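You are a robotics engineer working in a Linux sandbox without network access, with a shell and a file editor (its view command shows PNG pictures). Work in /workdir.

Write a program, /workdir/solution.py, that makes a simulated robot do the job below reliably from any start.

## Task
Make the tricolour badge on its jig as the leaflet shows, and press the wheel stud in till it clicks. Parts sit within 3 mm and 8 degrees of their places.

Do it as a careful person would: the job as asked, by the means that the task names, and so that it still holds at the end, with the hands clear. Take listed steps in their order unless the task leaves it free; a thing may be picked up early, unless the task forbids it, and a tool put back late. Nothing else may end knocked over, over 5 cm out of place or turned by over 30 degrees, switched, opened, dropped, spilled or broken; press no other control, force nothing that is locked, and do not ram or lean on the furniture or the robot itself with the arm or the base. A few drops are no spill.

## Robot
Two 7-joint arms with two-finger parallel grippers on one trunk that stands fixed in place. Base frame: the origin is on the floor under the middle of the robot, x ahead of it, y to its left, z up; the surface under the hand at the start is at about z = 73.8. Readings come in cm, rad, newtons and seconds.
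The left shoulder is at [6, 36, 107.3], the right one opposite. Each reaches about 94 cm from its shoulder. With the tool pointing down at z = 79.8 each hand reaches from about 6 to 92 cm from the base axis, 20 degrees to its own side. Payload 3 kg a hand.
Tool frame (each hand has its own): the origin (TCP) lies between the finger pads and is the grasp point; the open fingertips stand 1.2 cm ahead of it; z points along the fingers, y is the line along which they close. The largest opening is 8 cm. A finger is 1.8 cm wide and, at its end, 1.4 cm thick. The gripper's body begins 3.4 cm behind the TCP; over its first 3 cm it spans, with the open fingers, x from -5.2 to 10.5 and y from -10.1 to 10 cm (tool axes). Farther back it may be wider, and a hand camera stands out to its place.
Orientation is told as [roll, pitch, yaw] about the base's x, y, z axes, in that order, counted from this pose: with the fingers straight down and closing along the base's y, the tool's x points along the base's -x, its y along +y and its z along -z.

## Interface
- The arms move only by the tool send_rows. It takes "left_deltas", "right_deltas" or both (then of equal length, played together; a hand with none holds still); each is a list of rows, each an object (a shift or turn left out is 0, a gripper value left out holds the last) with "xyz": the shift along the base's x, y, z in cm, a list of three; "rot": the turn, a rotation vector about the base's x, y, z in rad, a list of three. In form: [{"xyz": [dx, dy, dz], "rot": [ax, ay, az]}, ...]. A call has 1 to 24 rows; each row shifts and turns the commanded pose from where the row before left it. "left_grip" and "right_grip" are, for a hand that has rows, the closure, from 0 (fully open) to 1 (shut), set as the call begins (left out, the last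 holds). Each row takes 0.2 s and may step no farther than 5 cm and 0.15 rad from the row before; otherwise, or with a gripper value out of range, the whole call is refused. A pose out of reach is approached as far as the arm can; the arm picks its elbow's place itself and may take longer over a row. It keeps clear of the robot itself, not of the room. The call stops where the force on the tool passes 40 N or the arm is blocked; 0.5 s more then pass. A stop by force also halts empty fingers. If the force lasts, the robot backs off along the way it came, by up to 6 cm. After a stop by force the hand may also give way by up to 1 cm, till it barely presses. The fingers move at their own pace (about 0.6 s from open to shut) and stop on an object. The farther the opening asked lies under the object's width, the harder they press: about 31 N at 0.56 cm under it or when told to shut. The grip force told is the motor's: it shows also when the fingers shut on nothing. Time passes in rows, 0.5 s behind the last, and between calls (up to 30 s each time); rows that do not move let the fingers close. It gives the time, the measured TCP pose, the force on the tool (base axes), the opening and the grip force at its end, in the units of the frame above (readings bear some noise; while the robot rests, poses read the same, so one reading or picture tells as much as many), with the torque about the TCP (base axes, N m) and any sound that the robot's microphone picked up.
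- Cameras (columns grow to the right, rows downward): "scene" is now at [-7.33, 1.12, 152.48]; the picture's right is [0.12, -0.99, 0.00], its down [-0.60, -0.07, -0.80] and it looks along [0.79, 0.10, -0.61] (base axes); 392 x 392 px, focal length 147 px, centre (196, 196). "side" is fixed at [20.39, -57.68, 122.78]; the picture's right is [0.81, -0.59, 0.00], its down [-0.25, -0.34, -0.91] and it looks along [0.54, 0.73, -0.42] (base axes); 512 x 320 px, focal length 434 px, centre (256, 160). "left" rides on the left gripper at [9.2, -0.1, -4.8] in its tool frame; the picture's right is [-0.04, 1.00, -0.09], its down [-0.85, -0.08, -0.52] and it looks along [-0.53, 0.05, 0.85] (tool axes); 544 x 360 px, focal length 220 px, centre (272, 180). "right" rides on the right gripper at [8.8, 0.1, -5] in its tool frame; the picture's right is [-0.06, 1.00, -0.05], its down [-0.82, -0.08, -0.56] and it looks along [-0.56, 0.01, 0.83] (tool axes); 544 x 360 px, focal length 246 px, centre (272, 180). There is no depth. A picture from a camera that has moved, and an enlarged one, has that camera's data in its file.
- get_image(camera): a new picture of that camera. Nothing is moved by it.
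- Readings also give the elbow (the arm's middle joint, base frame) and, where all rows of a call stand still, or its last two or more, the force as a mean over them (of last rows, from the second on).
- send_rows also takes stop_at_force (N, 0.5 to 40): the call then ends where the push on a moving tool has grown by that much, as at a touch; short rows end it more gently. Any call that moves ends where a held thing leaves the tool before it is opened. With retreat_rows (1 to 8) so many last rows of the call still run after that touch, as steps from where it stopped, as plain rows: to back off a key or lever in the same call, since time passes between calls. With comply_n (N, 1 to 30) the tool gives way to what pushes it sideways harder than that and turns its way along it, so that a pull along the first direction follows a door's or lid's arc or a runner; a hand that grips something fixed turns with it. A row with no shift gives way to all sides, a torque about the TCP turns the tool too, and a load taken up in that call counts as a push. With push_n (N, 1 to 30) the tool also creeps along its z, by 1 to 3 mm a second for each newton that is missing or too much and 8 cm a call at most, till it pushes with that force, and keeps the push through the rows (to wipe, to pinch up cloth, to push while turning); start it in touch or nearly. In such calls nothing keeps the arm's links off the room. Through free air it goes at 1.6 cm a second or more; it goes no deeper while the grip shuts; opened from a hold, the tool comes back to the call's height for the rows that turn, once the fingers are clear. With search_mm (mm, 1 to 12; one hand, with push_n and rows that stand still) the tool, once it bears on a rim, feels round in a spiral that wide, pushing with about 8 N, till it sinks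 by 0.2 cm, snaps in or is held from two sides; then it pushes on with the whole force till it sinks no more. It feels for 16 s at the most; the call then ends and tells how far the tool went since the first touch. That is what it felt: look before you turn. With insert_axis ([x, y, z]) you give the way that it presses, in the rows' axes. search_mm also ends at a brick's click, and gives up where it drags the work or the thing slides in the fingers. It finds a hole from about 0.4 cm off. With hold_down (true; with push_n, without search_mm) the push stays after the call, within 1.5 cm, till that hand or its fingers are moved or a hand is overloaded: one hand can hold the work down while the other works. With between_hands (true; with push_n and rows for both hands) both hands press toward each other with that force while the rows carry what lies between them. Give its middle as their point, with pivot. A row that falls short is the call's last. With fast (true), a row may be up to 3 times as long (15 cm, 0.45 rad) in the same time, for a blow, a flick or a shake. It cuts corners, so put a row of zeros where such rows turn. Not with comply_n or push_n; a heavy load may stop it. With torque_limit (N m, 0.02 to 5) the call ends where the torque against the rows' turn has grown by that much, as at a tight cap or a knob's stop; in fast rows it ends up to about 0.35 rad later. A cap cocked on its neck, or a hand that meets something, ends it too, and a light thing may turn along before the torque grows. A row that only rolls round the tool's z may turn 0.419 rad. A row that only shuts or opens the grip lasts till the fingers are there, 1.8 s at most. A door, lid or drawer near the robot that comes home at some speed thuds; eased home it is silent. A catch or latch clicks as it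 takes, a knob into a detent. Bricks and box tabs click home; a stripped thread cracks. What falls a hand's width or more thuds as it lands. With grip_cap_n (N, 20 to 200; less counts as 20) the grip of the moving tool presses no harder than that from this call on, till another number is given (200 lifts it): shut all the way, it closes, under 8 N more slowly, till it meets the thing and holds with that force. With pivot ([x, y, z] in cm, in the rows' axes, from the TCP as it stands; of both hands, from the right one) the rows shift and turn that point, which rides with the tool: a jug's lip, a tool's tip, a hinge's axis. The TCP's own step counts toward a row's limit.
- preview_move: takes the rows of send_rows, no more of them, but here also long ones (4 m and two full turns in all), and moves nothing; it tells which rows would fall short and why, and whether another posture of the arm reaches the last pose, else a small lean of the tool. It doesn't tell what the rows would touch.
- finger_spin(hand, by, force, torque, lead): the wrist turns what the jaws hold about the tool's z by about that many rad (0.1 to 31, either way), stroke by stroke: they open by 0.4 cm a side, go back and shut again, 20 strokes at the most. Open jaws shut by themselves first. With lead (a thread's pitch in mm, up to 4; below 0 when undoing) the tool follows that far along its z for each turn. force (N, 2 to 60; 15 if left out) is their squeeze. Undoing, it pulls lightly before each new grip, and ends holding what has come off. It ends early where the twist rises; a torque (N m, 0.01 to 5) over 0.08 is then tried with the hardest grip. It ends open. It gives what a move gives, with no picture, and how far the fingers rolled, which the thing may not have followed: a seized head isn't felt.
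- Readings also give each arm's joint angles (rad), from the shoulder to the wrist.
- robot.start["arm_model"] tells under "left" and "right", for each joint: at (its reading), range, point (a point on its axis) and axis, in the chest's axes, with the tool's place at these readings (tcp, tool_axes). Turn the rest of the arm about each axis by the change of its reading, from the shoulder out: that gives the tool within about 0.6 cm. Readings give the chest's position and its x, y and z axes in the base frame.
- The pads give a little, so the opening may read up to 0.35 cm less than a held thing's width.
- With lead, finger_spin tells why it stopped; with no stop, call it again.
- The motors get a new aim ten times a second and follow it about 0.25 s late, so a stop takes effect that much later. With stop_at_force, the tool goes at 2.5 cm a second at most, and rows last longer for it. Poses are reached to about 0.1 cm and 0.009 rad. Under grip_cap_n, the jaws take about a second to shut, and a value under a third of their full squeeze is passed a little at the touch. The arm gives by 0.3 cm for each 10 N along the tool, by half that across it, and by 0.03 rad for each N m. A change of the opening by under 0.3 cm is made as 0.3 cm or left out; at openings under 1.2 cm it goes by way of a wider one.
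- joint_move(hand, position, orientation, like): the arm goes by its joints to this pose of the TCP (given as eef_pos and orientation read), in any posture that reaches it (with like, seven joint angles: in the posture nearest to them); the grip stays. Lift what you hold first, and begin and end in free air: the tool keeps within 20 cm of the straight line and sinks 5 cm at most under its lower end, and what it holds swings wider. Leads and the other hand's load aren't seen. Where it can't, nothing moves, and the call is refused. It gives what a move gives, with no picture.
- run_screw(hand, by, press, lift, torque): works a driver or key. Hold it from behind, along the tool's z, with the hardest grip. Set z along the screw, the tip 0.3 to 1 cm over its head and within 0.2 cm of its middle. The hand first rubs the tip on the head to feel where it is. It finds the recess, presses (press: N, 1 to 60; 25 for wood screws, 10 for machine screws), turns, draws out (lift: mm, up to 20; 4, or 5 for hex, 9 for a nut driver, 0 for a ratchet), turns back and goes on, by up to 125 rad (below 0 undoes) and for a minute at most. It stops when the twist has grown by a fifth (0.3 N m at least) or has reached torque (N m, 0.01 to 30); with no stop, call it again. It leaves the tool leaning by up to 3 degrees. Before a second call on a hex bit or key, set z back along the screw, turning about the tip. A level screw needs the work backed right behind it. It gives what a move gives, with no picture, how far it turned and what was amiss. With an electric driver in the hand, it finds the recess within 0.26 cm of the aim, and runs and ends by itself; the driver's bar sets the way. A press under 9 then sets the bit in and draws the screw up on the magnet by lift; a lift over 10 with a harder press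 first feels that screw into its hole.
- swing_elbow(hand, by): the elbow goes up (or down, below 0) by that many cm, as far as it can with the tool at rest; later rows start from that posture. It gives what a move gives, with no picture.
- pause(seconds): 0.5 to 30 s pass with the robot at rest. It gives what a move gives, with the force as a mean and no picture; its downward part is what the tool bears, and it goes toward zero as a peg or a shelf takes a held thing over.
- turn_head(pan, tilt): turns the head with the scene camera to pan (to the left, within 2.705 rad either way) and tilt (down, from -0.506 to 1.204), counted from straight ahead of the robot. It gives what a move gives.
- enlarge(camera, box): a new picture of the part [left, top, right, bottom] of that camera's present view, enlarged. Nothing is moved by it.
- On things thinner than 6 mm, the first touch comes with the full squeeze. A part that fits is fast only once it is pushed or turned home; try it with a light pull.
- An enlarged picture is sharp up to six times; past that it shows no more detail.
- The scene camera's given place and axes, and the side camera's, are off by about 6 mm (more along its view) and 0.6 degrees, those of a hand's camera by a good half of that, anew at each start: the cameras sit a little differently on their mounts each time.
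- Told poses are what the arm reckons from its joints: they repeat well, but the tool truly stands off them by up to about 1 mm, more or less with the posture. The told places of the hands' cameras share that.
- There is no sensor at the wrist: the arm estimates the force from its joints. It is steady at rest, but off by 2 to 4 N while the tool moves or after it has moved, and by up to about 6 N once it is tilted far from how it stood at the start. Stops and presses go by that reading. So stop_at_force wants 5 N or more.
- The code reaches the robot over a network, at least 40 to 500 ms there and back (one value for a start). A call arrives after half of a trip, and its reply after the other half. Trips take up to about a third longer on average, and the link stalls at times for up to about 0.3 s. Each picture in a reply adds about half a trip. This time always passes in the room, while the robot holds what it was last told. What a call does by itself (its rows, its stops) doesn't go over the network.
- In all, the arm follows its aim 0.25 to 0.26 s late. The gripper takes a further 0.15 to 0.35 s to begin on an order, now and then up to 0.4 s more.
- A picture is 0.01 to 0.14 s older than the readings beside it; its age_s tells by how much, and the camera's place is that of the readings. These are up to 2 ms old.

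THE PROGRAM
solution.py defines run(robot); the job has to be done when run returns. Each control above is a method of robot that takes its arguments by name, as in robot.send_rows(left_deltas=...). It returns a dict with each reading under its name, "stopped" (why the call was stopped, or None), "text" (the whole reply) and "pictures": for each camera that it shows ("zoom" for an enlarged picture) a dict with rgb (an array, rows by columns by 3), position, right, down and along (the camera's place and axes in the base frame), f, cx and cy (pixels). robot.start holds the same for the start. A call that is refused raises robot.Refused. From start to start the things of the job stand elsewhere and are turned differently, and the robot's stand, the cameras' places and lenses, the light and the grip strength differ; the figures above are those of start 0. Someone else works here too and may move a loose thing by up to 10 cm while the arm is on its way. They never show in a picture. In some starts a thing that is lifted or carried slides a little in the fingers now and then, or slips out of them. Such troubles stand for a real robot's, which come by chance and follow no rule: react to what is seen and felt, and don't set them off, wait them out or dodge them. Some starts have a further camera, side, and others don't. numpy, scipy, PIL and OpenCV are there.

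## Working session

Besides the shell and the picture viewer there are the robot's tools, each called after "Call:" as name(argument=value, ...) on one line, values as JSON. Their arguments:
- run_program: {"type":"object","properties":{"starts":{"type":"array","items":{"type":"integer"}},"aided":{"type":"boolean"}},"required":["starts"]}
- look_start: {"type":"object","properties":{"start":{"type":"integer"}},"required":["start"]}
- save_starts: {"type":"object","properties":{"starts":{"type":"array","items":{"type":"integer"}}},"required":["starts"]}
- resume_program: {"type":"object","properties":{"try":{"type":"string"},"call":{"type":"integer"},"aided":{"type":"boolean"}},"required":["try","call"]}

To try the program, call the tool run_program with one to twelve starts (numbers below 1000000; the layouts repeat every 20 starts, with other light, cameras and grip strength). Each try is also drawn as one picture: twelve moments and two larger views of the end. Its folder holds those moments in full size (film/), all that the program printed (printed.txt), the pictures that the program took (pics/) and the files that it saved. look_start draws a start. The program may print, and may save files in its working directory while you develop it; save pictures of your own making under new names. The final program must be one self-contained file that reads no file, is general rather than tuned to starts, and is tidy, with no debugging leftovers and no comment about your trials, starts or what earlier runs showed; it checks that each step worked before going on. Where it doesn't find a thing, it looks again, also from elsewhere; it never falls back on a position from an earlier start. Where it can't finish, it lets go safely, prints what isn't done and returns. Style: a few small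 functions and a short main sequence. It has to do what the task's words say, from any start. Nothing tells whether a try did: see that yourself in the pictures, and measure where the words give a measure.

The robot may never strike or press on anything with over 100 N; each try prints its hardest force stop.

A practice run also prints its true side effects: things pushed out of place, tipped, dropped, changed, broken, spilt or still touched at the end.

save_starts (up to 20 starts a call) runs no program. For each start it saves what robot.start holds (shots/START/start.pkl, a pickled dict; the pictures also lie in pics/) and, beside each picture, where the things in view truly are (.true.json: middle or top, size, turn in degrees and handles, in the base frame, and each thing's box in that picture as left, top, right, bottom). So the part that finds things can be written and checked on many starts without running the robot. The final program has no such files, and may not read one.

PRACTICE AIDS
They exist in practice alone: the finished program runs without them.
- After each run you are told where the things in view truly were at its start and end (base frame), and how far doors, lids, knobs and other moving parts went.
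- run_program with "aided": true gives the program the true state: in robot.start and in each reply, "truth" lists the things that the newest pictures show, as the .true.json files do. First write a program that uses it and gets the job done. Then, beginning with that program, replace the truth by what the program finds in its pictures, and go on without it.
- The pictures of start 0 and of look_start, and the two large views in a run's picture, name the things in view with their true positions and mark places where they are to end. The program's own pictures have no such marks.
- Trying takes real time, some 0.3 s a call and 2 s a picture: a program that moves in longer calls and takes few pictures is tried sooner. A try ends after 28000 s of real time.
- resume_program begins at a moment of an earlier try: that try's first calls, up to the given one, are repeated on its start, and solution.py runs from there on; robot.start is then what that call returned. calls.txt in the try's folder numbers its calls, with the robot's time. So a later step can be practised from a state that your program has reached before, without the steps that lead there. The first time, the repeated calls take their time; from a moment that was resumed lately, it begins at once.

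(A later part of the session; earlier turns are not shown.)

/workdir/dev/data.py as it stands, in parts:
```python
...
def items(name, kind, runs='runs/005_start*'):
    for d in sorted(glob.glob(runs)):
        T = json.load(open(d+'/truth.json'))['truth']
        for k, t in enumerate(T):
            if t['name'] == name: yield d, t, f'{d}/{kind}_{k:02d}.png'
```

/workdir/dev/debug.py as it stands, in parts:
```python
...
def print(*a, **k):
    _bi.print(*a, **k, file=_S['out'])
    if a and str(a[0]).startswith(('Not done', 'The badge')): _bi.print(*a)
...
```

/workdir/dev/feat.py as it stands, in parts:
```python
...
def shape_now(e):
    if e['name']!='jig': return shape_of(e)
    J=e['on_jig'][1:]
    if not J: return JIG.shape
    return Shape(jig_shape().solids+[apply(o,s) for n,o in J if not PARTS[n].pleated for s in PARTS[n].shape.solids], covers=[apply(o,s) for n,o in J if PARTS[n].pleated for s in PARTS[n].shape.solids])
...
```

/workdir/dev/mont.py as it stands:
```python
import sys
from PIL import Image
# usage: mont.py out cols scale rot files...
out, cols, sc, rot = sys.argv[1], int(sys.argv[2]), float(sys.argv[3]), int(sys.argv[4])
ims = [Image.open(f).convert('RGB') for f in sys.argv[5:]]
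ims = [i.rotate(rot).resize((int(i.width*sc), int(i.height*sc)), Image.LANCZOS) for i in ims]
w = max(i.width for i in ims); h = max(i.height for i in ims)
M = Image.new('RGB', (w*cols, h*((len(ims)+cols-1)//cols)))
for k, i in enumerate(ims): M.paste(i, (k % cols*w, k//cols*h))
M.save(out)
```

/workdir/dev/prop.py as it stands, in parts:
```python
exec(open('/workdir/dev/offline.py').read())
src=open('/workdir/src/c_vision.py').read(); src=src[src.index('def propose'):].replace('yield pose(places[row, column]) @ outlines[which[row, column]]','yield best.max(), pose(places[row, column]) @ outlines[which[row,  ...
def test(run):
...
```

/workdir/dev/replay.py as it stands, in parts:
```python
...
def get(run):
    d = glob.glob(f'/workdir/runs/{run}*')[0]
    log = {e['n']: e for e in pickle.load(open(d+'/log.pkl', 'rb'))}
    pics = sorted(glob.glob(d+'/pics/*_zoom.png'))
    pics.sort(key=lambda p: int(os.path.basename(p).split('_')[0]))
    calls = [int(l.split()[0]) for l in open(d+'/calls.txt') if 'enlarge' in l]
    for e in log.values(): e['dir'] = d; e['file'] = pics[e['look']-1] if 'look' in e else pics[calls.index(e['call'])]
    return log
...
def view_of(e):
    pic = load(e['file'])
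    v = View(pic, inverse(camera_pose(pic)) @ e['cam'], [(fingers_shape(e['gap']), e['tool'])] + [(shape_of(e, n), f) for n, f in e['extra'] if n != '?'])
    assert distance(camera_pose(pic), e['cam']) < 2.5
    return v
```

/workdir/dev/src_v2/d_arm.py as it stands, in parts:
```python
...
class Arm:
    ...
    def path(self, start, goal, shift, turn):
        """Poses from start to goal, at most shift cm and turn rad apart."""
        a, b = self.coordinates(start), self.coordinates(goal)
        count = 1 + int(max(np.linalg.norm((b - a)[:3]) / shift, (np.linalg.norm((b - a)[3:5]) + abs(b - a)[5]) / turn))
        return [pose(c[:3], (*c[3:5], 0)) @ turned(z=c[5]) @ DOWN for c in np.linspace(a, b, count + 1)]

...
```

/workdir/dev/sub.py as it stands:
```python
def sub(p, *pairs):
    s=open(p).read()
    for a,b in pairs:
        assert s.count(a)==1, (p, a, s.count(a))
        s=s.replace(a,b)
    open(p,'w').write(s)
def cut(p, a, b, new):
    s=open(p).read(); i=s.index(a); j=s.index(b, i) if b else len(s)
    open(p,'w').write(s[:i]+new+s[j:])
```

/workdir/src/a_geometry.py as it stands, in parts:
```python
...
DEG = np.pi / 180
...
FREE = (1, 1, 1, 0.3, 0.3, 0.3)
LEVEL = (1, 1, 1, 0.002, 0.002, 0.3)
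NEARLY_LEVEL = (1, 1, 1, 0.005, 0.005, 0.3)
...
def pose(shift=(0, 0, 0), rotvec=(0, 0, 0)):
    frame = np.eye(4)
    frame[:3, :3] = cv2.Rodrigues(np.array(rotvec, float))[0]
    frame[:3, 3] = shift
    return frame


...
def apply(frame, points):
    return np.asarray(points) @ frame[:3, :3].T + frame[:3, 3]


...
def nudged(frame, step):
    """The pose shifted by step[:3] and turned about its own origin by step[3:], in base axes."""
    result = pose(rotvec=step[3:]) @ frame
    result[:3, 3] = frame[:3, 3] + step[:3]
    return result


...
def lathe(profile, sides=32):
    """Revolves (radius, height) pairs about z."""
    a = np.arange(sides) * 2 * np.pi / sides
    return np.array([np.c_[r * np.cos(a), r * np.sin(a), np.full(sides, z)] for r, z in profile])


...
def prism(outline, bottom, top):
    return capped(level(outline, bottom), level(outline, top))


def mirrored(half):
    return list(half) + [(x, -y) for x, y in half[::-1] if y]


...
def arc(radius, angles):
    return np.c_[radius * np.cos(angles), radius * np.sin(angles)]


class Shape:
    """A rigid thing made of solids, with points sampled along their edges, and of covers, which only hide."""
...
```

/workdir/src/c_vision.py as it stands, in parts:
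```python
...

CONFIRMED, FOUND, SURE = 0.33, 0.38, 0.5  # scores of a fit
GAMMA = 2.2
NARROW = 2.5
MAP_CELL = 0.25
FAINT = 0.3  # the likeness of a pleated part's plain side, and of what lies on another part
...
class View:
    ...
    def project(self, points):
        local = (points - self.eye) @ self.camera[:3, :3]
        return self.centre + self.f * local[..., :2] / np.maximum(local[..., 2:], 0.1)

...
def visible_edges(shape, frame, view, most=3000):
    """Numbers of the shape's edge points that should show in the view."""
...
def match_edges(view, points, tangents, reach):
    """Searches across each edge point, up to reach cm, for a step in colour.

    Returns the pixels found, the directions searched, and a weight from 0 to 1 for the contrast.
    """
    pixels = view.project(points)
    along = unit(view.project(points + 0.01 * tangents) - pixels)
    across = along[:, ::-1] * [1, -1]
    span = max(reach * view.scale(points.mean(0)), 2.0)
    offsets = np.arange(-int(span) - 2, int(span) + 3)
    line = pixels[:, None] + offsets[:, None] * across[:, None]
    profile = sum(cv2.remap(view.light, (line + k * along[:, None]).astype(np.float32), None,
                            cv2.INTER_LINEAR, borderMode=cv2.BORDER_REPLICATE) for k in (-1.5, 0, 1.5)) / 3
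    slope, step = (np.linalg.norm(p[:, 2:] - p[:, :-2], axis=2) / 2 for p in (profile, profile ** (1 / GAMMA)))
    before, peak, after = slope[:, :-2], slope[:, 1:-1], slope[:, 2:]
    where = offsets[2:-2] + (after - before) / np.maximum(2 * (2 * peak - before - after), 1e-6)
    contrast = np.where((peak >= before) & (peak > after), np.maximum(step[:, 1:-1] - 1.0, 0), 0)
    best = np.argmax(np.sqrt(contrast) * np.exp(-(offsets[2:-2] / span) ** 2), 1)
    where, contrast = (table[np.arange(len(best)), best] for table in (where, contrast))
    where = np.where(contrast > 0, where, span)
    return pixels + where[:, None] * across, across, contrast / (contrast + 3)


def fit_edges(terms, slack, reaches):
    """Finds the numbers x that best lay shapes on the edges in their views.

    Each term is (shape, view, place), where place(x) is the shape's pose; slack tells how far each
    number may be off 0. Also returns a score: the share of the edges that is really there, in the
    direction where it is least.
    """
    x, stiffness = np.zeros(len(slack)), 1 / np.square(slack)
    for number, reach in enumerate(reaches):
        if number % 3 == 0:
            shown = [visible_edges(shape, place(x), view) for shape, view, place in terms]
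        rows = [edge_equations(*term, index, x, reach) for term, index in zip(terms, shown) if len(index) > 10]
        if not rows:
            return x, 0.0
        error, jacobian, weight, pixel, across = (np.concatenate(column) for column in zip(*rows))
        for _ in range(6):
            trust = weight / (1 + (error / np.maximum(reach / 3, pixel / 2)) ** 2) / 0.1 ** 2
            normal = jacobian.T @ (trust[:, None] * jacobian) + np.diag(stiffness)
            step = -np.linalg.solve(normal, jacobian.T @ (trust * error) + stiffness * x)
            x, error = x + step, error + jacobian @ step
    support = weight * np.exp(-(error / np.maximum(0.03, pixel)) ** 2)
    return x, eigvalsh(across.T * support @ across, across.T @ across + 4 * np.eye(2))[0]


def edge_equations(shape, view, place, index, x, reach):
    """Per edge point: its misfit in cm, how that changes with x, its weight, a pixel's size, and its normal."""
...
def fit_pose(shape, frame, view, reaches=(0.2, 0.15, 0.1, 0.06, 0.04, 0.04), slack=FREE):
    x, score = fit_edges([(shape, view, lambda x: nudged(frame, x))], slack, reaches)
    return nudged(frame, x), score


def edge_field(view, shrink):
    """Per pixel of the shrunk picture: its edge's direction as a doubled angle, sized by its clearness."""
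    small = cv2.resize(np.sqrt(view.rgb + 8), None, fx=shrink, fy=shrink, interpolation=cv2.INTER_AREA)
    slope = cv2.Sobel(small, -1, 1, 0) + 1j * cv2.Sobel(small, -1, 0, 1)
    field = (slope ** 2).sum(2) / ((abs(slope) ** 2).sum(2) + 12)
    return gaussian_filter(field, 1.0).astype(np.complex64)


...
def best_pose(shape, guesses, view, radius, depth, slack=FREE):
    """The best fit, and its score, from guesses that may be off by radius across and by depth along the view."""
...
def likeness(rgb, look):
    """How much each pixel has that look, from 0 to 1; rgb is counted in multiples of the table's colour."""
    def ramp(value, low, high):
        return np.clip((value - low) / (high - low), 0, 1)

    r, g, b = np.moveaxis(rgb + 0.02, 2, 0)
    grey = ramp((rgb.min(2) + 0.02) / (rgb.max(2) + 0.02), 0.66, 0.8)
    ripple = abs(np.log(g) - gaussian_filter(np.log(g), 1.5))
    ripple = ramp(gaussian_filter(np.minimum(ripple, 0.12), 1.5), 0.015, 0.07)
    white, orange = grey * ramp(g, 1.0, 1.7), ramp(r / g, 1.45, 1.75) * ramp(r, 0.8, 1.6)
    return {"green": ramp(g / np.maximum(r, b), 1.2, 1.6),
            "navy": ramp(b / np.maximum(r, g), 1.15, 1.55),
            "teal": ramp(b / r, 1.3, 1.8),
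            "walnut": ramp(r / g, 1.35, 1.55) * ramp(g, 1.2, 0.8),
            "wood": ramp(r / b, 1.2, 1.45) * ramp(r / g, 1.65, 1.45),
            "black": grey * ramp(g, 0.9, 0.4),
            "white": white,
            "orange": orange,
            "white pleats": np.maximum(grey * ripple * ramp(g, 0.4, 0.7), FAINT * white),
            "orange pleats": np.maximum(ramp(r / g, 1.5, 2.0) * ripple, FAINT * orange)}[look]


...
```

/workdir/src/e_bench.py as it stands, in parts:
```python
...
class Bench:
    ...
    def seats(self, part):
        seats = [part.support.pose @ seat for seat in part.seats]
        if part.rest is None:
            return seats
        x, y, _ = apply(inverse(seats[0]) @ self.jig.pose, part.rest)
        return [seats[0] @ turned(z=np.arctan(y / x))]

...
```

```bash
cd /workdir && python - <<'E'
exec(open('dev/sub.py').read())
cut('src/c_vision.py','    profile = sum(cv2.remap','def fit_edges','''    strips = np.array([cv2.remap(view.light, (line + k * along[:, None]).astype(np.float32), None,
                                 cv2.INTER_LINEAR, borderMode=cv2.BORDER_REPLICATE) for k in (-1.5, 0, 1.5)])
    profile = strips.mean(0)
    slope, step = (np.linalg.norm(p[:, 2:] - p[:, :-2], axis=2) / 2 for p in (profile, profile ** (1 / GAMMA)))
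    drift = np.linalg.norm(strips[2] ** (1 / GAMMA) - strips[0] ** (1 / GAMMA), axis=2)[:, 2:-2] / 3
    before, peak, after, step = slope[:, :-2], slope[:, 1:-1], slope[:, 2:], step[:, 1:-1]
    where = offsets[2:-2] + (after - before) / np.maximum(2 * (2 * peak - before - after), 1e-6)
    contrast = np.where((peak >= before) & (peak > after), np.maximum(step - 1.0, 0), 0)
    weight = contrast / (contrast + 1.5) * np.cos(np.arctan2(drift, step)) ** 4
    best = np.argmax(np.sqrt(contrast) * np.exp(-(offsets[2:-2] / span) ** 2), 1)
    where, weight = (table[np.arange(len(best)), best] for table in (where, weight))
    return pixels + np.where(weight > 0, where, span)[:, None] * across, across, weight


''')
sub('src/c_vision.py',('a weight from 0 to 1 for the contrast.','a weight from 0 to 1 for how clear and parallel each step is.'),('ramp(g, 0.9, 0.4)','ramp(g, 1.0, 0.55)'))
E
cat > dev/rescore.py <<'E'
exec(open('/workdir/dev/feat.py').read().split('def feats')[0])
def do(r):
    L=get(r); out=[]; rng=np.random.default_rng(1)
    for n,e in L.items():
        s=max(e['scores'])
        if n>230 or s>.5 and n>14 and rng.random()>.35 or r.endswith('34') and e['name']=='jig' and n>41 or s<.335 and n>125: continue
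        v=view_of(e); sh=shape_now(e); sl=FREE if e['name'] in PARTS else LEVEL
        if s<.335 and e['who'][-1] in('spot','find','survey','pick'):
            t={**PARTS,'jig':JIG}.get(e['name'],JIG)
            T,s2=best_pose(sh,[pose(apply(e['guess'],sh.middle))@x@pose(-sh.middle) for x in t.attitudes],v,1.8,2.3,sl)
        else: T,s2=fit_pose(sh,e['T'],v,slack=sl)
        out.append((r[-2:],n,e['name'],e['who'][-1],round(float(s),2),round(float(s2),2),round(float(np.linalg.norm(apply(T-e['T'],sh.middle))),2)))
    return out
from multiprocessing import Pool
runs={d.split('start')[1]:os.path.basename(d) for d in sorted(glob.glob('/workdir/runs/*')) if os.path.exists(d+'/log.pkl') and os.path.basename(d)>'011'}
D=sum(Pool(2).map(do,list(runs.values()),1),[]); pickle.dump(D,open('/tmp/res.pkl','wb'))
T=[d for d in D if d[4]>.375]; F=[d for d in D if d[4]<.335 and d[3] in('spot','find','survey','pick')]
print(len(T),len(F),np.percentile([d[5] for d in T],[0,1,5,25,50]),np.percentile([d[5] for d in F],[50,90,97,100]),'moved',np.percentile([d[6] for d in T],[50,90,99]))
print(sorted(T,key=lambda d:d[5])[:22]); print(sorted(F,key=lambda d:-d[5])[:10]); print([d for d in D if .335<=d[4]<=.375][:30])
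for nm in {d[2] for d in T}: print(nm,np.percentile([d[5] for d in T if d[2]==nm],[0,5,50]))
E
time python dev/rescore.py
```

```text
1093 85 [0.12 0.34 0.39 0.45 0.5 ] [0.18 0.27 0.3  0.58] moved [0.   0.06 0.24]
[('21', 5, 'orange tail', 'spot', 0.39, 0.12, 0.7), ('23', 6, 'orange tail', 'spot', 0.6, 0.15, 0.26), ('24', 111, 'jig', 'check_jig', 0.48, 0.23, 0.01), ('24', 110, 'wheel stud', 'on_seat', 0.39, 0.27, 0.0), ('20', 73, 'fan', 'check_hold', 0.38, 0.32, 0.01), ('35', 174, 'small rosette', 'check_jig', 0.42, 0.33, 0.01), ('22', 132, 'small rosette', 'check_jig', 0.42, 0.34, 0.09), ('22', 135, 'small rosette', 'check_jig', 0.43, 0.34, 0.09), ('24', 112, 'small rosette', 'check_jig', 0.39, 0.34, 0.09), ('24', 127, 'wheel stud', 'find', 0.4, 0.34, 0.08), ('21', 115, 'small rosette', 'check_jig', 0.42, 0.34, 0.11), ('21', 121, 'small rosette', 'check_jig', 0.41, 0.34, 0.09), ('25', 107, 'small rosette', 'check_jig', 0.39, 0.34, 0.12), ('27', 107, 'small rosette', 'check_jig', 0.42, 0.34, 0.07), ('29', 116, 'small rosette', 'check_jig', 0.45, 0.34, 0.08), ('34', 208, 'small rosette', 'check_hold', 0.38, 0.34, 0.01), ('22', 129, 'small rosette', 'check_jig', 0.43, 0.35, 0.09), ('24', 133, 'wheel stud', 'find', 0.4, 0.35, 0.04), ('28', 71, 'jig', 'check_jig', 0.38, 0.35, 0.0), ('34', 205, 'small rosette', 'check_hold', 0.39, 0.35, 0.01), ('21', 118, 'small rosette', 'check_jig', 0.42, 0.36, 0.11), ('25', 92, 'large rosette', 'check_jig', 0.39, 0.36, 0.0)]
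[('24', 122, 'wheel stud', 'find', 0.32, 0.58, 4.53), ('35', 5, 'jig', 'find', 0.3, 0.31, 0.01), ('27', 2, 'tail board', 'spot', 0.33, 0.3, 0.01), ('36', 4, 'white tail', 'survey', 0.31, 0.3, 0.02), ('24', 2, 'tail board', 'spot', 0.32, 0.29, 0.01), ('21', 2, 'tail board', 'spot', 0.32, 0.28, 0.01), ('31', 8, 'rosette board', 'survey', 0.32, 0.28, 0.01), ('25', 2, 'tail board', 'spot', 0.29, 0.27, 0.01), ('32', 3, 'white tail', 'spot', 0.33, 0.27, 1.61), ('20', 2, 'tail board', 'spot', 0.29, 0.26, 0.01)]
[('24', 113, 'wheel stud', 'find', 0.36, 0.3, 0.06), ('24', 118, 'wheel stud', 'find', 0.37, 0.31, 0.04), ('24', 128, 'wheel stud', 'find', 0.36, 0.3, 0.03), ('20', 13, 'tail board', 'spot', 0.35, 0.3, 0.0), ('20', 77, 'fan', 'check_hold', 0.37, 0.32, 0.03), ('23', 46, 'orange tail', 'find', 0.34, 0.14, 0.2), ('25', 94, 'small rosette', 'check_hold', 0.35, 0.34, 0.06), ('26', 49, 'jig', 'check_jig', 0.37, 0.35, 0.0), ('26', 151, 'small rosette', 'find', 0.35, 0.23, 0.05), ('26', 177, 'small rosette', 'find', 0.34, 0.22, 0.14), ('26', 190, 'small rosette', 'find', 0.35, 0.24, 0.05), ('28', 3, 'jig', 'find', 0.35, 0.33, 0.01), ('34', 169, 'fan', 'find', 0.37, 0.34, 0.01), ('35', 121, 'jig', 'check_jig', 0.36, 0.37, 0.0)]
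wheel stud [0.27 0.41 0.65]
rosette board [0.5  0.51 0.56]
large rosette [0.36 0.39 0.49]
white tail [0.48 0.55 0.72]
back [0.41 0.43 0.5 ]
jig [0.23 0.4  0.48]
small rosette [0.33 0.34 0.43]
green tail [0.47 0.59 0.69]
orange tail [0.12 0.3  0.64]
tail board [0.41 0.43 0.51]
fan [0.32 0.4  0.5 ]
real	0m53.711s
user	1m33.575s
sys	0m5.851s
```

```bash
cd /workdir && python dev/brief.py 017_start31 stud | cut -c1-200; grep -E "PLAN.*stud|STOP" runs/017_start31/log.txt | cut -c1-215 | tail -22; sed -n '/PLAN \[32\]/,/#017/p' runs/017_start31/log.txt | cut -c1-200; cd runs; python ../dev/mont.py /tmp/m.png 2 0.75 0 017_start31/o015.jpg 017_start31/o106.jpg 017_start31/o108.jpg 017_start35/o066.jpg
```

```text
== 017_start31
[271] wheel stud right c3.40 #106:0.75 [277]stop !! the fingers met something #107:0.51 #108:0.77
[397] wheel stud right c8.90 #127:0.58 S(-.12,-.03,.24|0,-0|j.6h.54) OK [436]F [-3.7, 2.8, 18.0]['heard: snap'] PRESS True
The badge is made and its stud has clicked in.
repeats [7]
     [128] t=156.2 left 20 rows {} -> [48.05  0.78 77.47] F [-1.1, -0.2, 1.3] gap 0.59 STOP stopped in row 20 (left hand): the held thing left the tool; the commanded pose is now the measured one 
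PLAN [271] wheel stud right cost 3.40 grip [-0.61  0.    1.13] w 2.4 c 2.95 pick [ 77.38 -14.62  76.8   -0.22  -0.84   2.89] place [73.74  4.87 81.78  0.68  0.08  1.68] real 420
     [277] t=401.2 right 8 rows {'stop_at_force': 8} -> [ 77.25 -14.34  79.24] F [1.3, 3.2, 0.5] gap 3.51 STOP stopped in row 4 (right hand): the force on the tool changed by as much as was asked; the commanded pose
PLAN [289] wheel stud right cost 4.10 grip [-0.61  0.    1.13] w 2.4 c 2.95 pick [ 77.33 -14.51  76.85  -0.21  -0.85   2.9 ] place [73.5   5.13 81.87  0.64 -0.28  1.17] real 448
     [295] t=439.1 right 8 rows {'stop_at_force': 8} -> [ 77.32 -14.45  79.26] F [1.0, 3.2, 1.5] gap 3.4 STOP stopped in row 4 (right hand): the force on the tool changed by as much as was asked; the commanded pose 
PLAN [307] wheel stud right cost 4.81 grip [-0.61  0.    1.13] w 2.4 c 2.95 pick [ 77.35 -14.52  76.84  -0.21  -0.85   2.9 ] place [73.25  5.33 81.84  0.42 -0.56  0.64] real 475
     [313] t=476.6 right 8 rows {'stop_at_force': 8} -> [ 77.4  -14.54  79.25] F [1.2, 2.3, 0.4] gap 3.4 STOP stopped in row 5 (right hand): the force on the tool changed by as much as was asked; the commanded pose 
PLAN [325] wheel stud right cost 5.80 grip [-0.61  0.    1.13] w 2.4 c 2.95 pick [ 77.31 -14.58  76.86  -0.21  -0.85   2.9 ] place [73.79  5.06 81.84  0.69  0.08  1.69] real 502
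     [331] t=514.4 right 8 rows {'stop_at_force': 8} -> [ 77.28 -14.44  79.23] F [0.3, 3.6, 1.3] gap 3.4 STOP stopped in row 5 (right hand): the force on the tool changed by as much as was asked; the commanded pose 
PLAN [343] wheel stud right cost 6.50 grip [-0.61  0.    1.13] w 2.4 c 2.95 pick [ 77.29 -14.64  76.84  -0.21  -0.85   2.9 ] place [73.53  5.1  81.82  0.64 -0.28  1.17] real 523
     [349] t=549.8 right 8 rows {'stop_at_force': 8} -> [ 77.23 -14.51  79.25] F [1.6, 1.9, 2.0] gap 3.4 STOP stopped in row 5 (right hand): the force on the tool changed by as much as was asked; the commanded pose 
PLAN [361] wheel stud right cost 7.21 grip [-0.61  0.    1.13] w 2.4 c 2.95 pick [ 77.28 -14.71  76.84  -0.21  -0.85   2.89] place [73.25  5.29 81.85  0.42 -0.56  0.64] real 543
     [367] t=582.9 right 8 rows {'stop_at_force': 8} -> [ 77.24 -14.67  79.25] F [0.5, 1.9, 2.1] gap 3.44 STOP stopped in row 5 (right hand): the force on the tool changed by as much as was asked; the commanded pose
PLAN [379] wheel stud right cost 8.19 grip [-0.61  0.    1.13] w 2.4 c 2.95 pick [ 77.26 -14.76  76.8   -0.22  -0.84   2.89] place [73.8   5.06 81.85  0.69  0.08  1.69] real 564
     [385] t=615.8 right 8 rows {'stop_at_force': 8} -> [ 77.21 -14.71  79.22] F [0.5, 1.9, 0.8] gap 3.44 STOP stopped in row 4 (right hand): the force on the tool changed by as much as was asked; the commanded pose
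PLAN [397] wheel stud right cost 8.90 grip [-0.61  0.    1.13] w 2.4 c 2.95 pick [ 77.24 -14.82  76.88  -0.22  -0.85   2.89] place [73.5   5.1  81.86  0.64 -0.28  1.17] real 583
PLAN [32] back left cost 3.88 grip [ 0.74 -1.28  1.98] w 4.0 c 3.50 pick [81.98 25.59 77.44  0.1  -0.05  0.43] place [48.09 -1.83 76.9   0.3  -0.17  1.05] real 46
     [34] t=43.7 left 1 rows {'grip_cap_n': 20, 'left_grip': 0.375} -> [81.98 25.45 82.41] F [-0.2, 0.7, 0.0] gap 5.0  
  #015 move_part/pick back: [0.63] [82.63 25.86 75.01] tilt 16.1 yaw -94.1 d [-0.11 -0.26 -0.13]
     [37] t=47.3 left 8 rows {'stop_at_force': 8} -> [81.87 25.25 77.26] F [1.7, -1.0, 0.9] gap 5.0  
     feel error [-0.02 -0.07 -0.05  0.44 -0.31  0.13]
     [38] t=49.5 left 1 rows {'grip_cap_n': 20, 'left_grip': 1.0} -> [81.82 25.24 77.29] F [0.4, 0.1, 0.7] gap 0.0  
back: the fingers didn't get it; trying again
     [39] t=50.8 left 1 rows {'grip_cap_n': 20, 'left_grip': 0.925} -> [81.82 25.24 77.3 ] F [0.4, 0.2, 0.9] gap 0.59  
  #016 install/find jig: [0.66] [73.71  5.65 77.65] tilt 0.1 yaw -3.5 d [ 0.05  0.   -0.08]
  #017 install/find back: [0.52] [83.01 27.87 74.88] tilt 8.7 yaw -91.2 d [ 0.38  2.01 -0.14]
```

View /tmp/m.png

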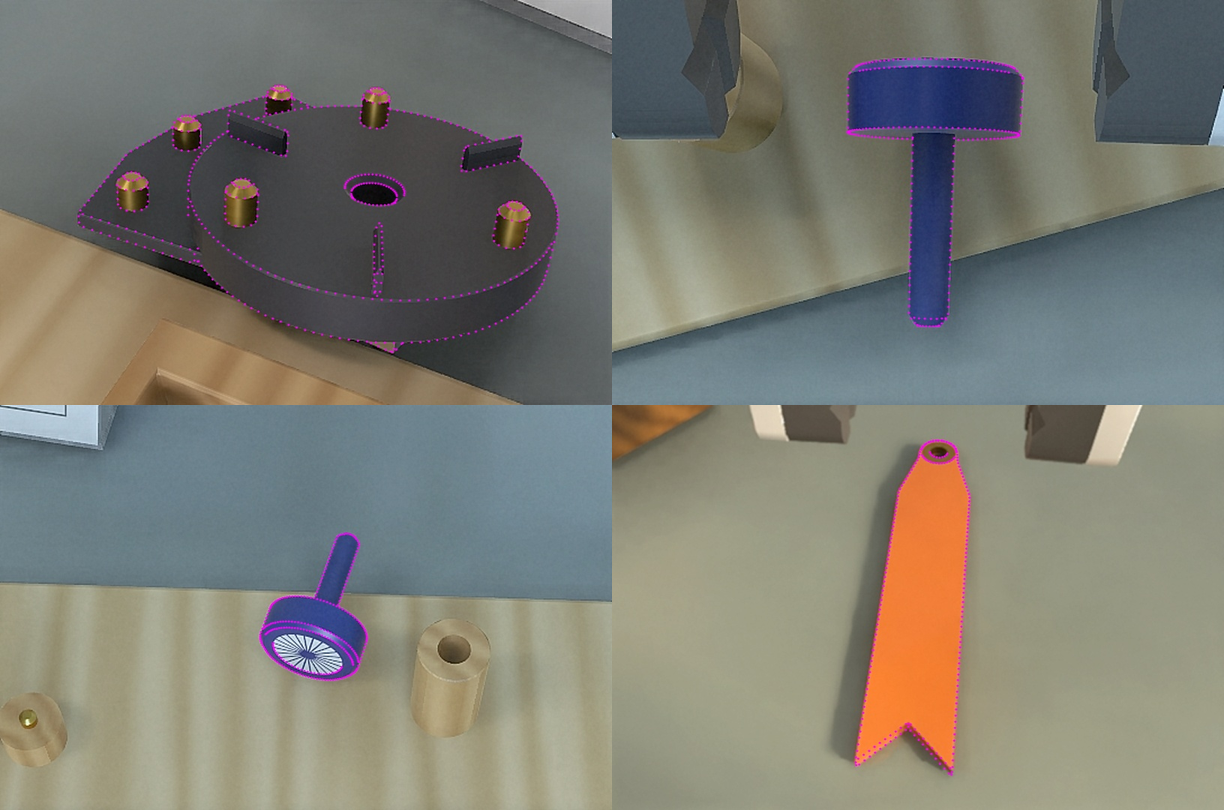

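```bash
cd /workdir && cat > dev/zb.py <<'E'
exec(open('/workdir/dev/feat.py').read().split('def feats')[0])
import re
def do(r):
    L=get(r); out=[]; txt=open(L[1]['dir']+'/log.txt').read() if os.path.exists(L[1]['dir']+'/log.txt') else ''
    for n,e in L.items():
        if e['who'][-1]!='on_seat' or max(e['scores'])<.4 or e['name'] in('back',): continue
        j=next((L[k] for k in (n+1,n+2) if k in L and L[k]['name']=='jig'),None)
        if not j or r.endswith('34') and n>41: continue
        v=view_of(e); p=PARTS[e['name']]; T,s=fit_pose(p.shape,e['T'],v); T,s=fit_pose(p.shape,T,v); J,_=fit_pose(shape_now(j),j['T'],view_of(j),slack=NEARLY_LEVEL)
        flat = pose(apply(T, p.shape.middle), (0, 0, np.arctan2(T[1, 0], T[0, 0]))) @ pose(-p.shape.middle); F,fs=fit_pose(p.shape,flat,v,slack=LEVEL)
        z=(J@j['on_jig'][1][1]@p.seats[0])[2,3]
        out.append((r[-2:],e['name'],apply(T,p.anchor)[2]-z,apply(F,p.anchor)[2]-z,np.arccos(T[2,2])/DEG,s,fs/s))
    return out
from multiprocessing import Pool
runs=[os.path.basename(d) for d in sorted(glob.glob('/workdir/runs/*')) if os.path.exists(d+'/log.pkl') and os.path.basename(d)>'013']
D=sum(Pool(2).map(do,runs,1),[])
for nm in PARTS:
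    a=np.array([d[2:] for d in D if d[1]==nm])
    if len(a): print(f'{nm:14}',len(a),'free',np.percentile(a[:,0],[0,20,80,100]),'flat',np.percentile(a[:,1],[0,20,80,100]),'tilt',np.percentile(a[:,2],[50,100]),'s',a[:,3].mean().round(2),a[:,4].min().round(2))
E
python dev/zb.py; cp src/c_vision.py /tmp/c0.py; python - <<'E'
exec(open('dev/sub.py').read())
sub('src/c_vision.py',('''    where, weight = (table[np.arange(len(best)), best] for table in (where, weight))
    return pixels + np.where(weight > 0, where, span)[:, None] * across, across, weight
''','''    rise = np.tanh(np.log((profile[:, 4:].max(2) + 1) / (profile[:, :-4].max(2) + 1)))
    where, weight, rise = (table[np.arange(len(best)), best] for table in (where, weight, rise))
    return pixels + np.where(weight > 0, where, span)[:, None] * across, across, weight, rise
'''),
('''    Returns the pixels found, the directions searched, and a weight from 0 to 1 for how clear and parallel each step is.
''','''    Returns the pixels found, the directions searched, how clear and parallel each step is (0 to 1),
    and how much the brightness rises there (-1 to 1).
'''))
cut('src/c_vision.py','def fit_edges','def edge_field','''def edge_equations(shape, frame, view, index, reach):
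    """Per edge point: its misfit in cm, how that changes with the pose and with bloom, its weight, and its normal."""
    points = shape.points[index]
    found, across, weight, rise = match_edges(view, apply(frame, points), shape.tangents[index] @ frame[:3, :3].T, reach)

    def misfit(step):
        return ((view.project(apply(nudged(frame, step), points)) - found) * across).sum(1)

    error, scale = misfit(np.zeros(6)), view.scale(apply(frame, shape.middle))
    slopes = [(misfit(step) - error) / 1e-4 for step in 1e-4 * np.eye(6)]
    return error / scale, np.stack([*slopes, -rise], 1) / scale, weight, across


def fit_pose(shape, guess, view, reaches=(0.2, 0.15, 0.1, 0.06, 0.04, 0.04), slack=FREE):
    """Lays the shape on the edges in the view, allowing for bloom: bright areas look a little wider than they are.

    Also returns a score: the share of the edges that is really there, in the direction where it is least.
    """
    x, stiffness = np.zeros(7), 1 / np.square([*slack, BLOOM])
    pixel = 1 / view.scale(apply(guess, shape.middle))
    for number, reach in enumerate(reaches):
        frame = nudged(guess, x[:6])
        if number % 3 == 0:
            index = visible_edges(shape, frame, view)
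        if len(index) <= 10:
            return frame, 0.0
        error, jacobian, weight, across = edge_equations(shape, frame, view, index, reach)
        error += jacobian[:, 6] * x[6]
        for _ in range(6):
            trust = weight / (1 + (error / max(reach / 3, pixel / 2)) ** 2) / 0.1 ** 2
            normal = jacobian.T @ (trust[:, None] * jacobian) + np.diag(stiffness)
            step = -np.linalg.solve(normal, jacobian.T @ (trust * error) + stiffness * x)
            x, error = x + step, error + jacobian @ step
    support = weight * np.exp(-(error / max(0.03, pixel)) ** 2)
    return nudged(guess, x[:6]), eigvalsh(across.T * support @ across, across.T @ across + 4 * np.eye(2))[0]


''')
sub('src/c_vision.py',('NARROW = 2.5\n','NARROW = 2.5  # pixels: a narrower face shows no crease\nBLOOM = 1.0  # pixels\n'),('0.33, 0.38, 0.5  #','0.27, 0.35, 0.48  #'))
E
echo; python dev/zb.py; sed -i 's/^BLOOM = 1.0/BLOOM = 3.0/' src/c_vision.py; echo;  python dev/zb.py
```

```text
green tail     17 free [-0.12 -0.11 -0.08 -0.03] flat [-0.42 -0.13 -0.08 -0.05] tilt [3.41 4.64] s 0.63 0.92
white tail     17 free [0.11 0.11 0.28 0.39] flat [0.1  0.11 0.15 0.18] tilt [1.35 2.5 ] s 0.7 0.88
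orange tail    29 free [-0.15 -0.03  0.05  0.17] flat [-0.44 -0.41  0.01  0.09] tilt [3.64 6.11] s 0.62 0.73
fan            42 free [-0.09 -0.05  0.03  0.12] flat [-0.09 -0.05  0.03  0.09] tilt [0.2 0.6] s 0.53 0.97
large rosette  14 free [0.01 0.03 0.07 0.11] flat [0.03 0.04 0.07 0.11] tilt [0.26 0.55] s 0.56 0.95
small rosette  13 free [0.06 0.08 0.13 0.15] flat [0.05 0.08 0.12 0.15] tilt [0.27 0.37] s 0.46 0.99
wheel stud     10 free [0.15 0.18 0.22 0.23] flat [0.16 0.19 0.22 0.24] tilt [0.48 0.89] s 0.49 0.96

green tail     17 free [-0.31 -0.06 -0.01  0.03] flat [-0.49  0.    0.03  0.07] tilt [2.13 2.8 ] s 0.65 0.86
white tail     17 free [0.01 0.04 0.26 0.36] flat [-0.21  0.06  0.13  0.16] tilt [1.36 2.62] s 0.74 0.89
orange tail    29 free [-0.04 -0.01  0.1   0.18] flat [-0.42 -0.38  0.14  0.18] tilt [3.44 6.3 ] s 0.63 0.75
fan            42 free [-0.09 -0.05  0.01  0.07] flat [-0.09 -0.04  0.02  0.09] tilt [0.19 0.61] s 0.53 0.96
large rosette  14 free [-0.01  0.01  0.04  0.07] flat [0.   0.01 0.04 0.07] tilt [0.22 0.54] s 0.56 0.97
small rosette  13 free [0.08 0.08 0.12 0.14] flat [0.07 0.08 0.11 0.14] tilt [0.23 0.44] s 0.46 0.99
wheel stud     10 free [0.14 0.16 0.21 0.22] flat [0.17 0.17 0.22 0.23] tilt [0.57 0.89] s 0.48 0.97

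green tail     17 free [-0.07 -0.03  0.04  0.07] flat [-0.42  0.03  0.07  0.09] tilt [2.06 3.92] s 0.64 0.85
white tail     17 free [0.01 0.02 0.23 0.36] flat [-0.28  0.06  0.12  0.19] tilt [1.53 2.69] s 0.74 0.89
orange tail    29 free [-0.02  0.01  0.11  0.18] flat [-0.41 -0.31  0.16  0.19] tilt [3.11 6.87] s 0.63 0.76
fan            42 free [-0.1  -0.05  0.    0.06] flat [-0.09 -0.04  0.01  0.09] tilt [0.19 0.61] s 0.53 0.96
large rosette  14 free [-0.01  0.01  0.04  0.06] flat [0.   0.01 0.04 0.07] tilt [0.22 0.53] s 0.56 0.97
small rosette  13 free [0.08 0.08 0.11 0.14] flat [0.07 0.09 0.11 0.14] tilt [0.2  0.45] s 0.46 0.99
wheel stud     10 free [-0.03  0.13  0.19  0.22] flat [-0.02  0.16  0.21  0.23] tilt [0.51 0.87] s 0.48 0.98
```

```bash
cd /workdir && sed -i 's/^BLOOM = 3.0/BLOOM = 2.0/' src/c_vision.py; cat dev/draw.py; grep -h "on_seat orange tail" runs/017_start3[136]/log.txt runs/017_start28/log.txt | cut -c1-120; cat > /tmp/t.py <<'E'
exec(open('/workdir/dev/offline.py').read())
ims=[]
for r,nm,w in (('017_start36','orange tail','on_seat'),('017_start34','white tail','on_seat'),('017_start28','orange tail','on_seat')):
    L=get(r); e=next(e for e in L.values() if e['name']==nm and e['who'][-1]==w); v=view_of(e); sh=PARTS[nm].shape
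    T,s=fit_pose(sh,e['T'],v); idx=visible_edges(sh,T,v); px=v.project(apply(T,sh.points[idx]))
    row=[]
    for x in (-.5,-4.5,-8.7):
        c=v.project(apply(T,(x,0,.2))).astype(int); k=4; h=50
        M=np.float32([[k,0,-k*(c[0]-h)],[0,k,-k*(c[1]-h*.75)]])
        im=cv2.warpAffine(v.rgb,M,(2*h*k,int(1.5*h*k)),flags=cv2.INTER_CUBIC).clip(0,255).astype('u1')
        for p in px: cv2.circle(im,tuple(np.rint(M@[*p,1]).astype(int).tolist()),1,(0,0,255),-1)
        row.append(im)
    ims.append(np.hstack(row))
cv2.imwrite('/tmp/m.png',np.vstack(ims)[...,::-1])
E
python /tmp/t.py
```

```text
def overlay(view, items, s=2, crop=True, size=None, gamma=.75):
    im = cv2.resize((255*(view.rgb/255)**gamma).astype('u1'), None, fx=s, fy=s, interpolation=cv2.INTER_CUBIC); U = []
    for k, (sh, T) in enumerate(items):
        idx = visible_edges(sh, T, view)
        u = (view.project(apply(T, sh.points[idx]) + getattr(view, 'off', 0))+.5)*s-.5; U.append(u)
        for p in u: cv2.circle(im, tuple((p*16).round().astype(int).tolist()), 14, [(255, 0, 255), (0, 255, 255), (255, 255, 0)][k % 3], -1, cv2.LINE_AA, 4)
    U = np.concatenate(U) if U else []
    if crop and len(U):
        a = np.maximum(U.min(0)-25, 0).astype(int); b = (U.max(0)+25).astype(int); im = im[a[1]:b[1], a[0]:b[0]]
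    if size:
        k = min(size[0]/im.shape[1], size[1]/im.shape[0]); im = cv2.resize(im, None, fx=k, fy=k, interpolation=cv2.INTER_AREA if k < 1 else cv2.INTER_CUBIC)
    return np.ascontiguousarray(im[::-1, ::-1])
  #055 install/on_seat orange tail: [0.63] [70.95  7.53 77.79] tilt 0.0 yaw -17.5 d [ 0.14  0.03 -0.05]
  #050 install/on_seat orange tail: [0.62] [72.37 10.56 77.57] tilt 0.0 yaw -11.5 d [ 0.06 -0.01 -0.01]
  #052 install/on_seat orange tail: [0.66] [65.11  3.23 78.5 ] tilt 0.0 yaw -17.4 d [ 0.08  0.   -0.02]
  #054 install/on_seat orange tail: [0.69] [76.14 11.32 78.64] tilt 0.0 yaw -29.2 d [ 0.07 -0.01 -0.03]
```

View /tmp/m.png

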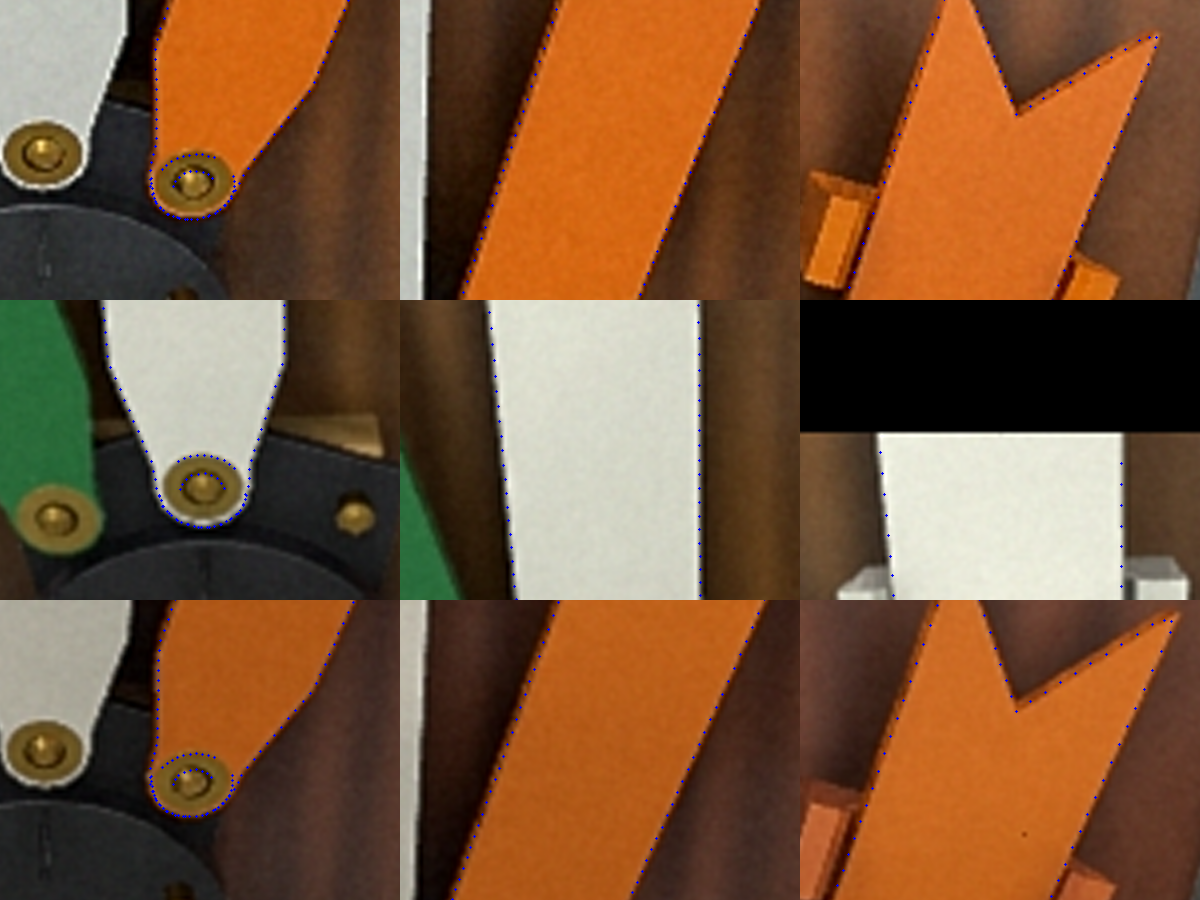

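```bash
cd /workdir && cat > dev/tailfit.py <<'E'
exec(open('/workdir/dev/feat.py').read().split('def feats')[0])
from scipy.optimize import least_squares
def mk(q, top):
    r,sx,sy,kx,w,l,n,ro,ri=q
    outline = mirrored([*arc(r, np.arange(4) * 30 * DEG), (sx, sy), (kx, w), (l, w), (n, 0)])
    ring = lathe([(ri, .3), (ro, .3), (ro, 0.31), (ri, 0.31), (ri, 0.3), (ro,.3)], 20)
    return Shape([prism(outline, .295, 0.3), ring], covers=[prism(outline, 0, .29)]) if top else Shape([prism(outline, 0, 0.3), ring])
runs=[os.path.basename(d) for d in sorted(glob.glob('/workdir/runs/*')) if os.path.exists(d+'/log.pkl') and os.path.basename(d)>'013']
C=[]
for r in runs:
    L=get(r)
    for n,e in L.items():
        if 'tail' not in e['name'][-4:] or max(e['scores'])<.5 or r.endswith('34') and n>41: continue
        w=e['who'][-1]
        if w=='on_seat':
            j=next((L[k] for k in (n+1,n+2) if k in L and L[k]['name']=='jig'),None); J,_=fit_pose(shape_now(j),j['T'],view_of(j),slack=NEARLY_LEVEL)
            C.append((w,view_of(e),e['T'],(J@j['on_jig'][1][1]@PARTS[e['name']].seats[0])[2,3]))
        elif w=='pick':
            tb=L[1]['T'][2,3]-3.5; h=e['T'][2,3]-tb
            for k,z in (('riser',1.8),('table',0)):
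                if abs(h-z)<.45 and e['T'][2,2]>.99: C.append((k,view_of(e),e['T'],tb+z))
def ev(a):
    sh=mk(*a); o=[]
    for w,v,T,z in C:
        T,s=fit_pose(sh,T,v); T,s=fit_pose(sh,T,v)
        o.append((apply(T,(0 if w=='on_seat' else -5.7,0,0))[2]-z,T[2,0]/DEG,T[2,1]/DEG,s))
    o=np.array(o); t=str(a)
    for w in ('on_seat','riser','table'):
        m=o[[c[0]==w for c in C]]; t+=f"\n  {w:8} {len(m)} z {np.percentile(m[:,0],[0,20,50,80,100])} pitch {np.percentile(m[:,1],[10,50,90])} roll {np.percentile(abs(m[:,2]),[50,90])} s {m[:,3].mean():.3f}"
    return t
if __name__=='__main__':
    from multiprocessing import Pool
    print(*Pool(2).map(ev,eval(sys.argv[1]),1),sep='\n')
E
python dev/tailfit.py "[((.55,-.37,.58,-1.8,1,-10,-9,.53,.27),0),((.55,-.37,.58,-1.8,1,-10,-9,.53,.27),1),((.57,-.37,.58,-1.8,1,-10,-9,.5,.27),1),((.55,-.37,.57,-1.8,1,-10,-9,.47,.27),1)]"
```

```text
((0.55, -0.37, 0.58, -1.8, 1, -10, -9, 0.53, 0.27), 0)
  on_seat  63 z [-0.04 -0.01  0.03  0.08  0.33] pitch [0.74 1.71 2.46] roll [1.22 3.08] s 0.661
  riser    44 z [-0.47 -0.11  0.04  0.09  0.39] pitch [-0.35  0.08  0.5 ] roll [0.18 0.51] s 0.710
  table    6 z [-0.19 -0.    0.09  0.11  0.13] pitch [-0.37 -0.19  0.34] roll [0.44 0.46] s 0.742
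((0.55, -0.37, 0.58, -1.8, 1, -10, -9, 0.53, 0.27), 1)
  on_seat  63 z [0.01 0.06 0.09 0.19 0.33] pitch [-0.03  0.62  1.12] roll [1.08 1.77] s 0.698
  riser    44 z [-0.48 -0.09  0.04  0.09  0.4 ] pitch [-0.31  0.43  0.93] roll [0.34 1.72] s 0.714
  table    6 z [-0.23 -0.01  0.08  0.09  0.13] pitch [-0.25  0.07  0.47] roll [0.52 0.77] s 0.735
((0.57, -0.37, 0.58, -1.8, 1, -10, -9, 0.5, 0.27), 1)
  on_seat  63 z [-0.01  0.03  0.12  0.21  0.58] pitch [0.42 0.84 1.54] roll [0.67 2.45] s 0.604
  riser    44 z [-0.35 -0.05  0.07  0.13  0.42] pitch [-0.24  0.46  0.83] roll [0.3  0.98] s 0.703
  table    6 z [-0.13  0.09  0.12  0.18  0.21] pitch [-0.51 -0.27  0.3 ] roll [0.17 0.27] s 0.754
((0.55, -0.37, 0.57, -1.8, 1, -10, -9, 0.47, 0.27), 1)
  on_seat  63 z [-0.04  0.05  0.13  0.21  0.59] pitch [0.36 0.83 1.55] roll [0.67 2.15] s 0.517
  riser    44 z [-0.34 -0.05  0.08  0.13  0.42] pitch [-0.16  0.45  0.97] roll [0.41 1.94] s 0.614
  table    6 z [-0.12  0.1   0.14  0.21  0.24] pitch [-0.52 -0.25  0.29] roll [0.19 0.58] s 0.677
```

```bash
cd /workdir && cat > /tmp/t.py <<'E'
__name__='x'
exec(open('/workdir/dev/tailfit.py').read())
sh=mk((.55,-.37,.58,-1.8,1,-10,-9,.53,.27),1)
# rectified close-ups of the eyelet end on the plane of the top face
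xs=np.arange(-2.4,1.0,.01); ys=np.arange(-1.2,1.2,.01); G=np.dstack(np.meshgrid(xs,ys,.3)); ims=[]
S=sorted(C,key=lambda c:-c[1].scale(c[2][:3,3]))[:12]
for w,v,T,z in S:
    T,s=fit_pose(sh,T,v); im=cv2.remap(v.rgb,v.project(apply(T,G)).astype('f4'),None,cv2.INTER_CUBIC).clip(0,255).astype('u1')
    for p in sh.points: cv2.circle(im,(int(round((p[0]+2.4)*100)),int(round((p[1]+1.2)*100))),1,(0,0,255),-1)
    ims.append(im)
cv2.imwrite('/tmp/m.png',np.vstack([np.hstack(ims[k:k+4]) for k in (0,4,8)])[...,::-1])
E
python /tmp/t.py
```

```text
(no output)
```

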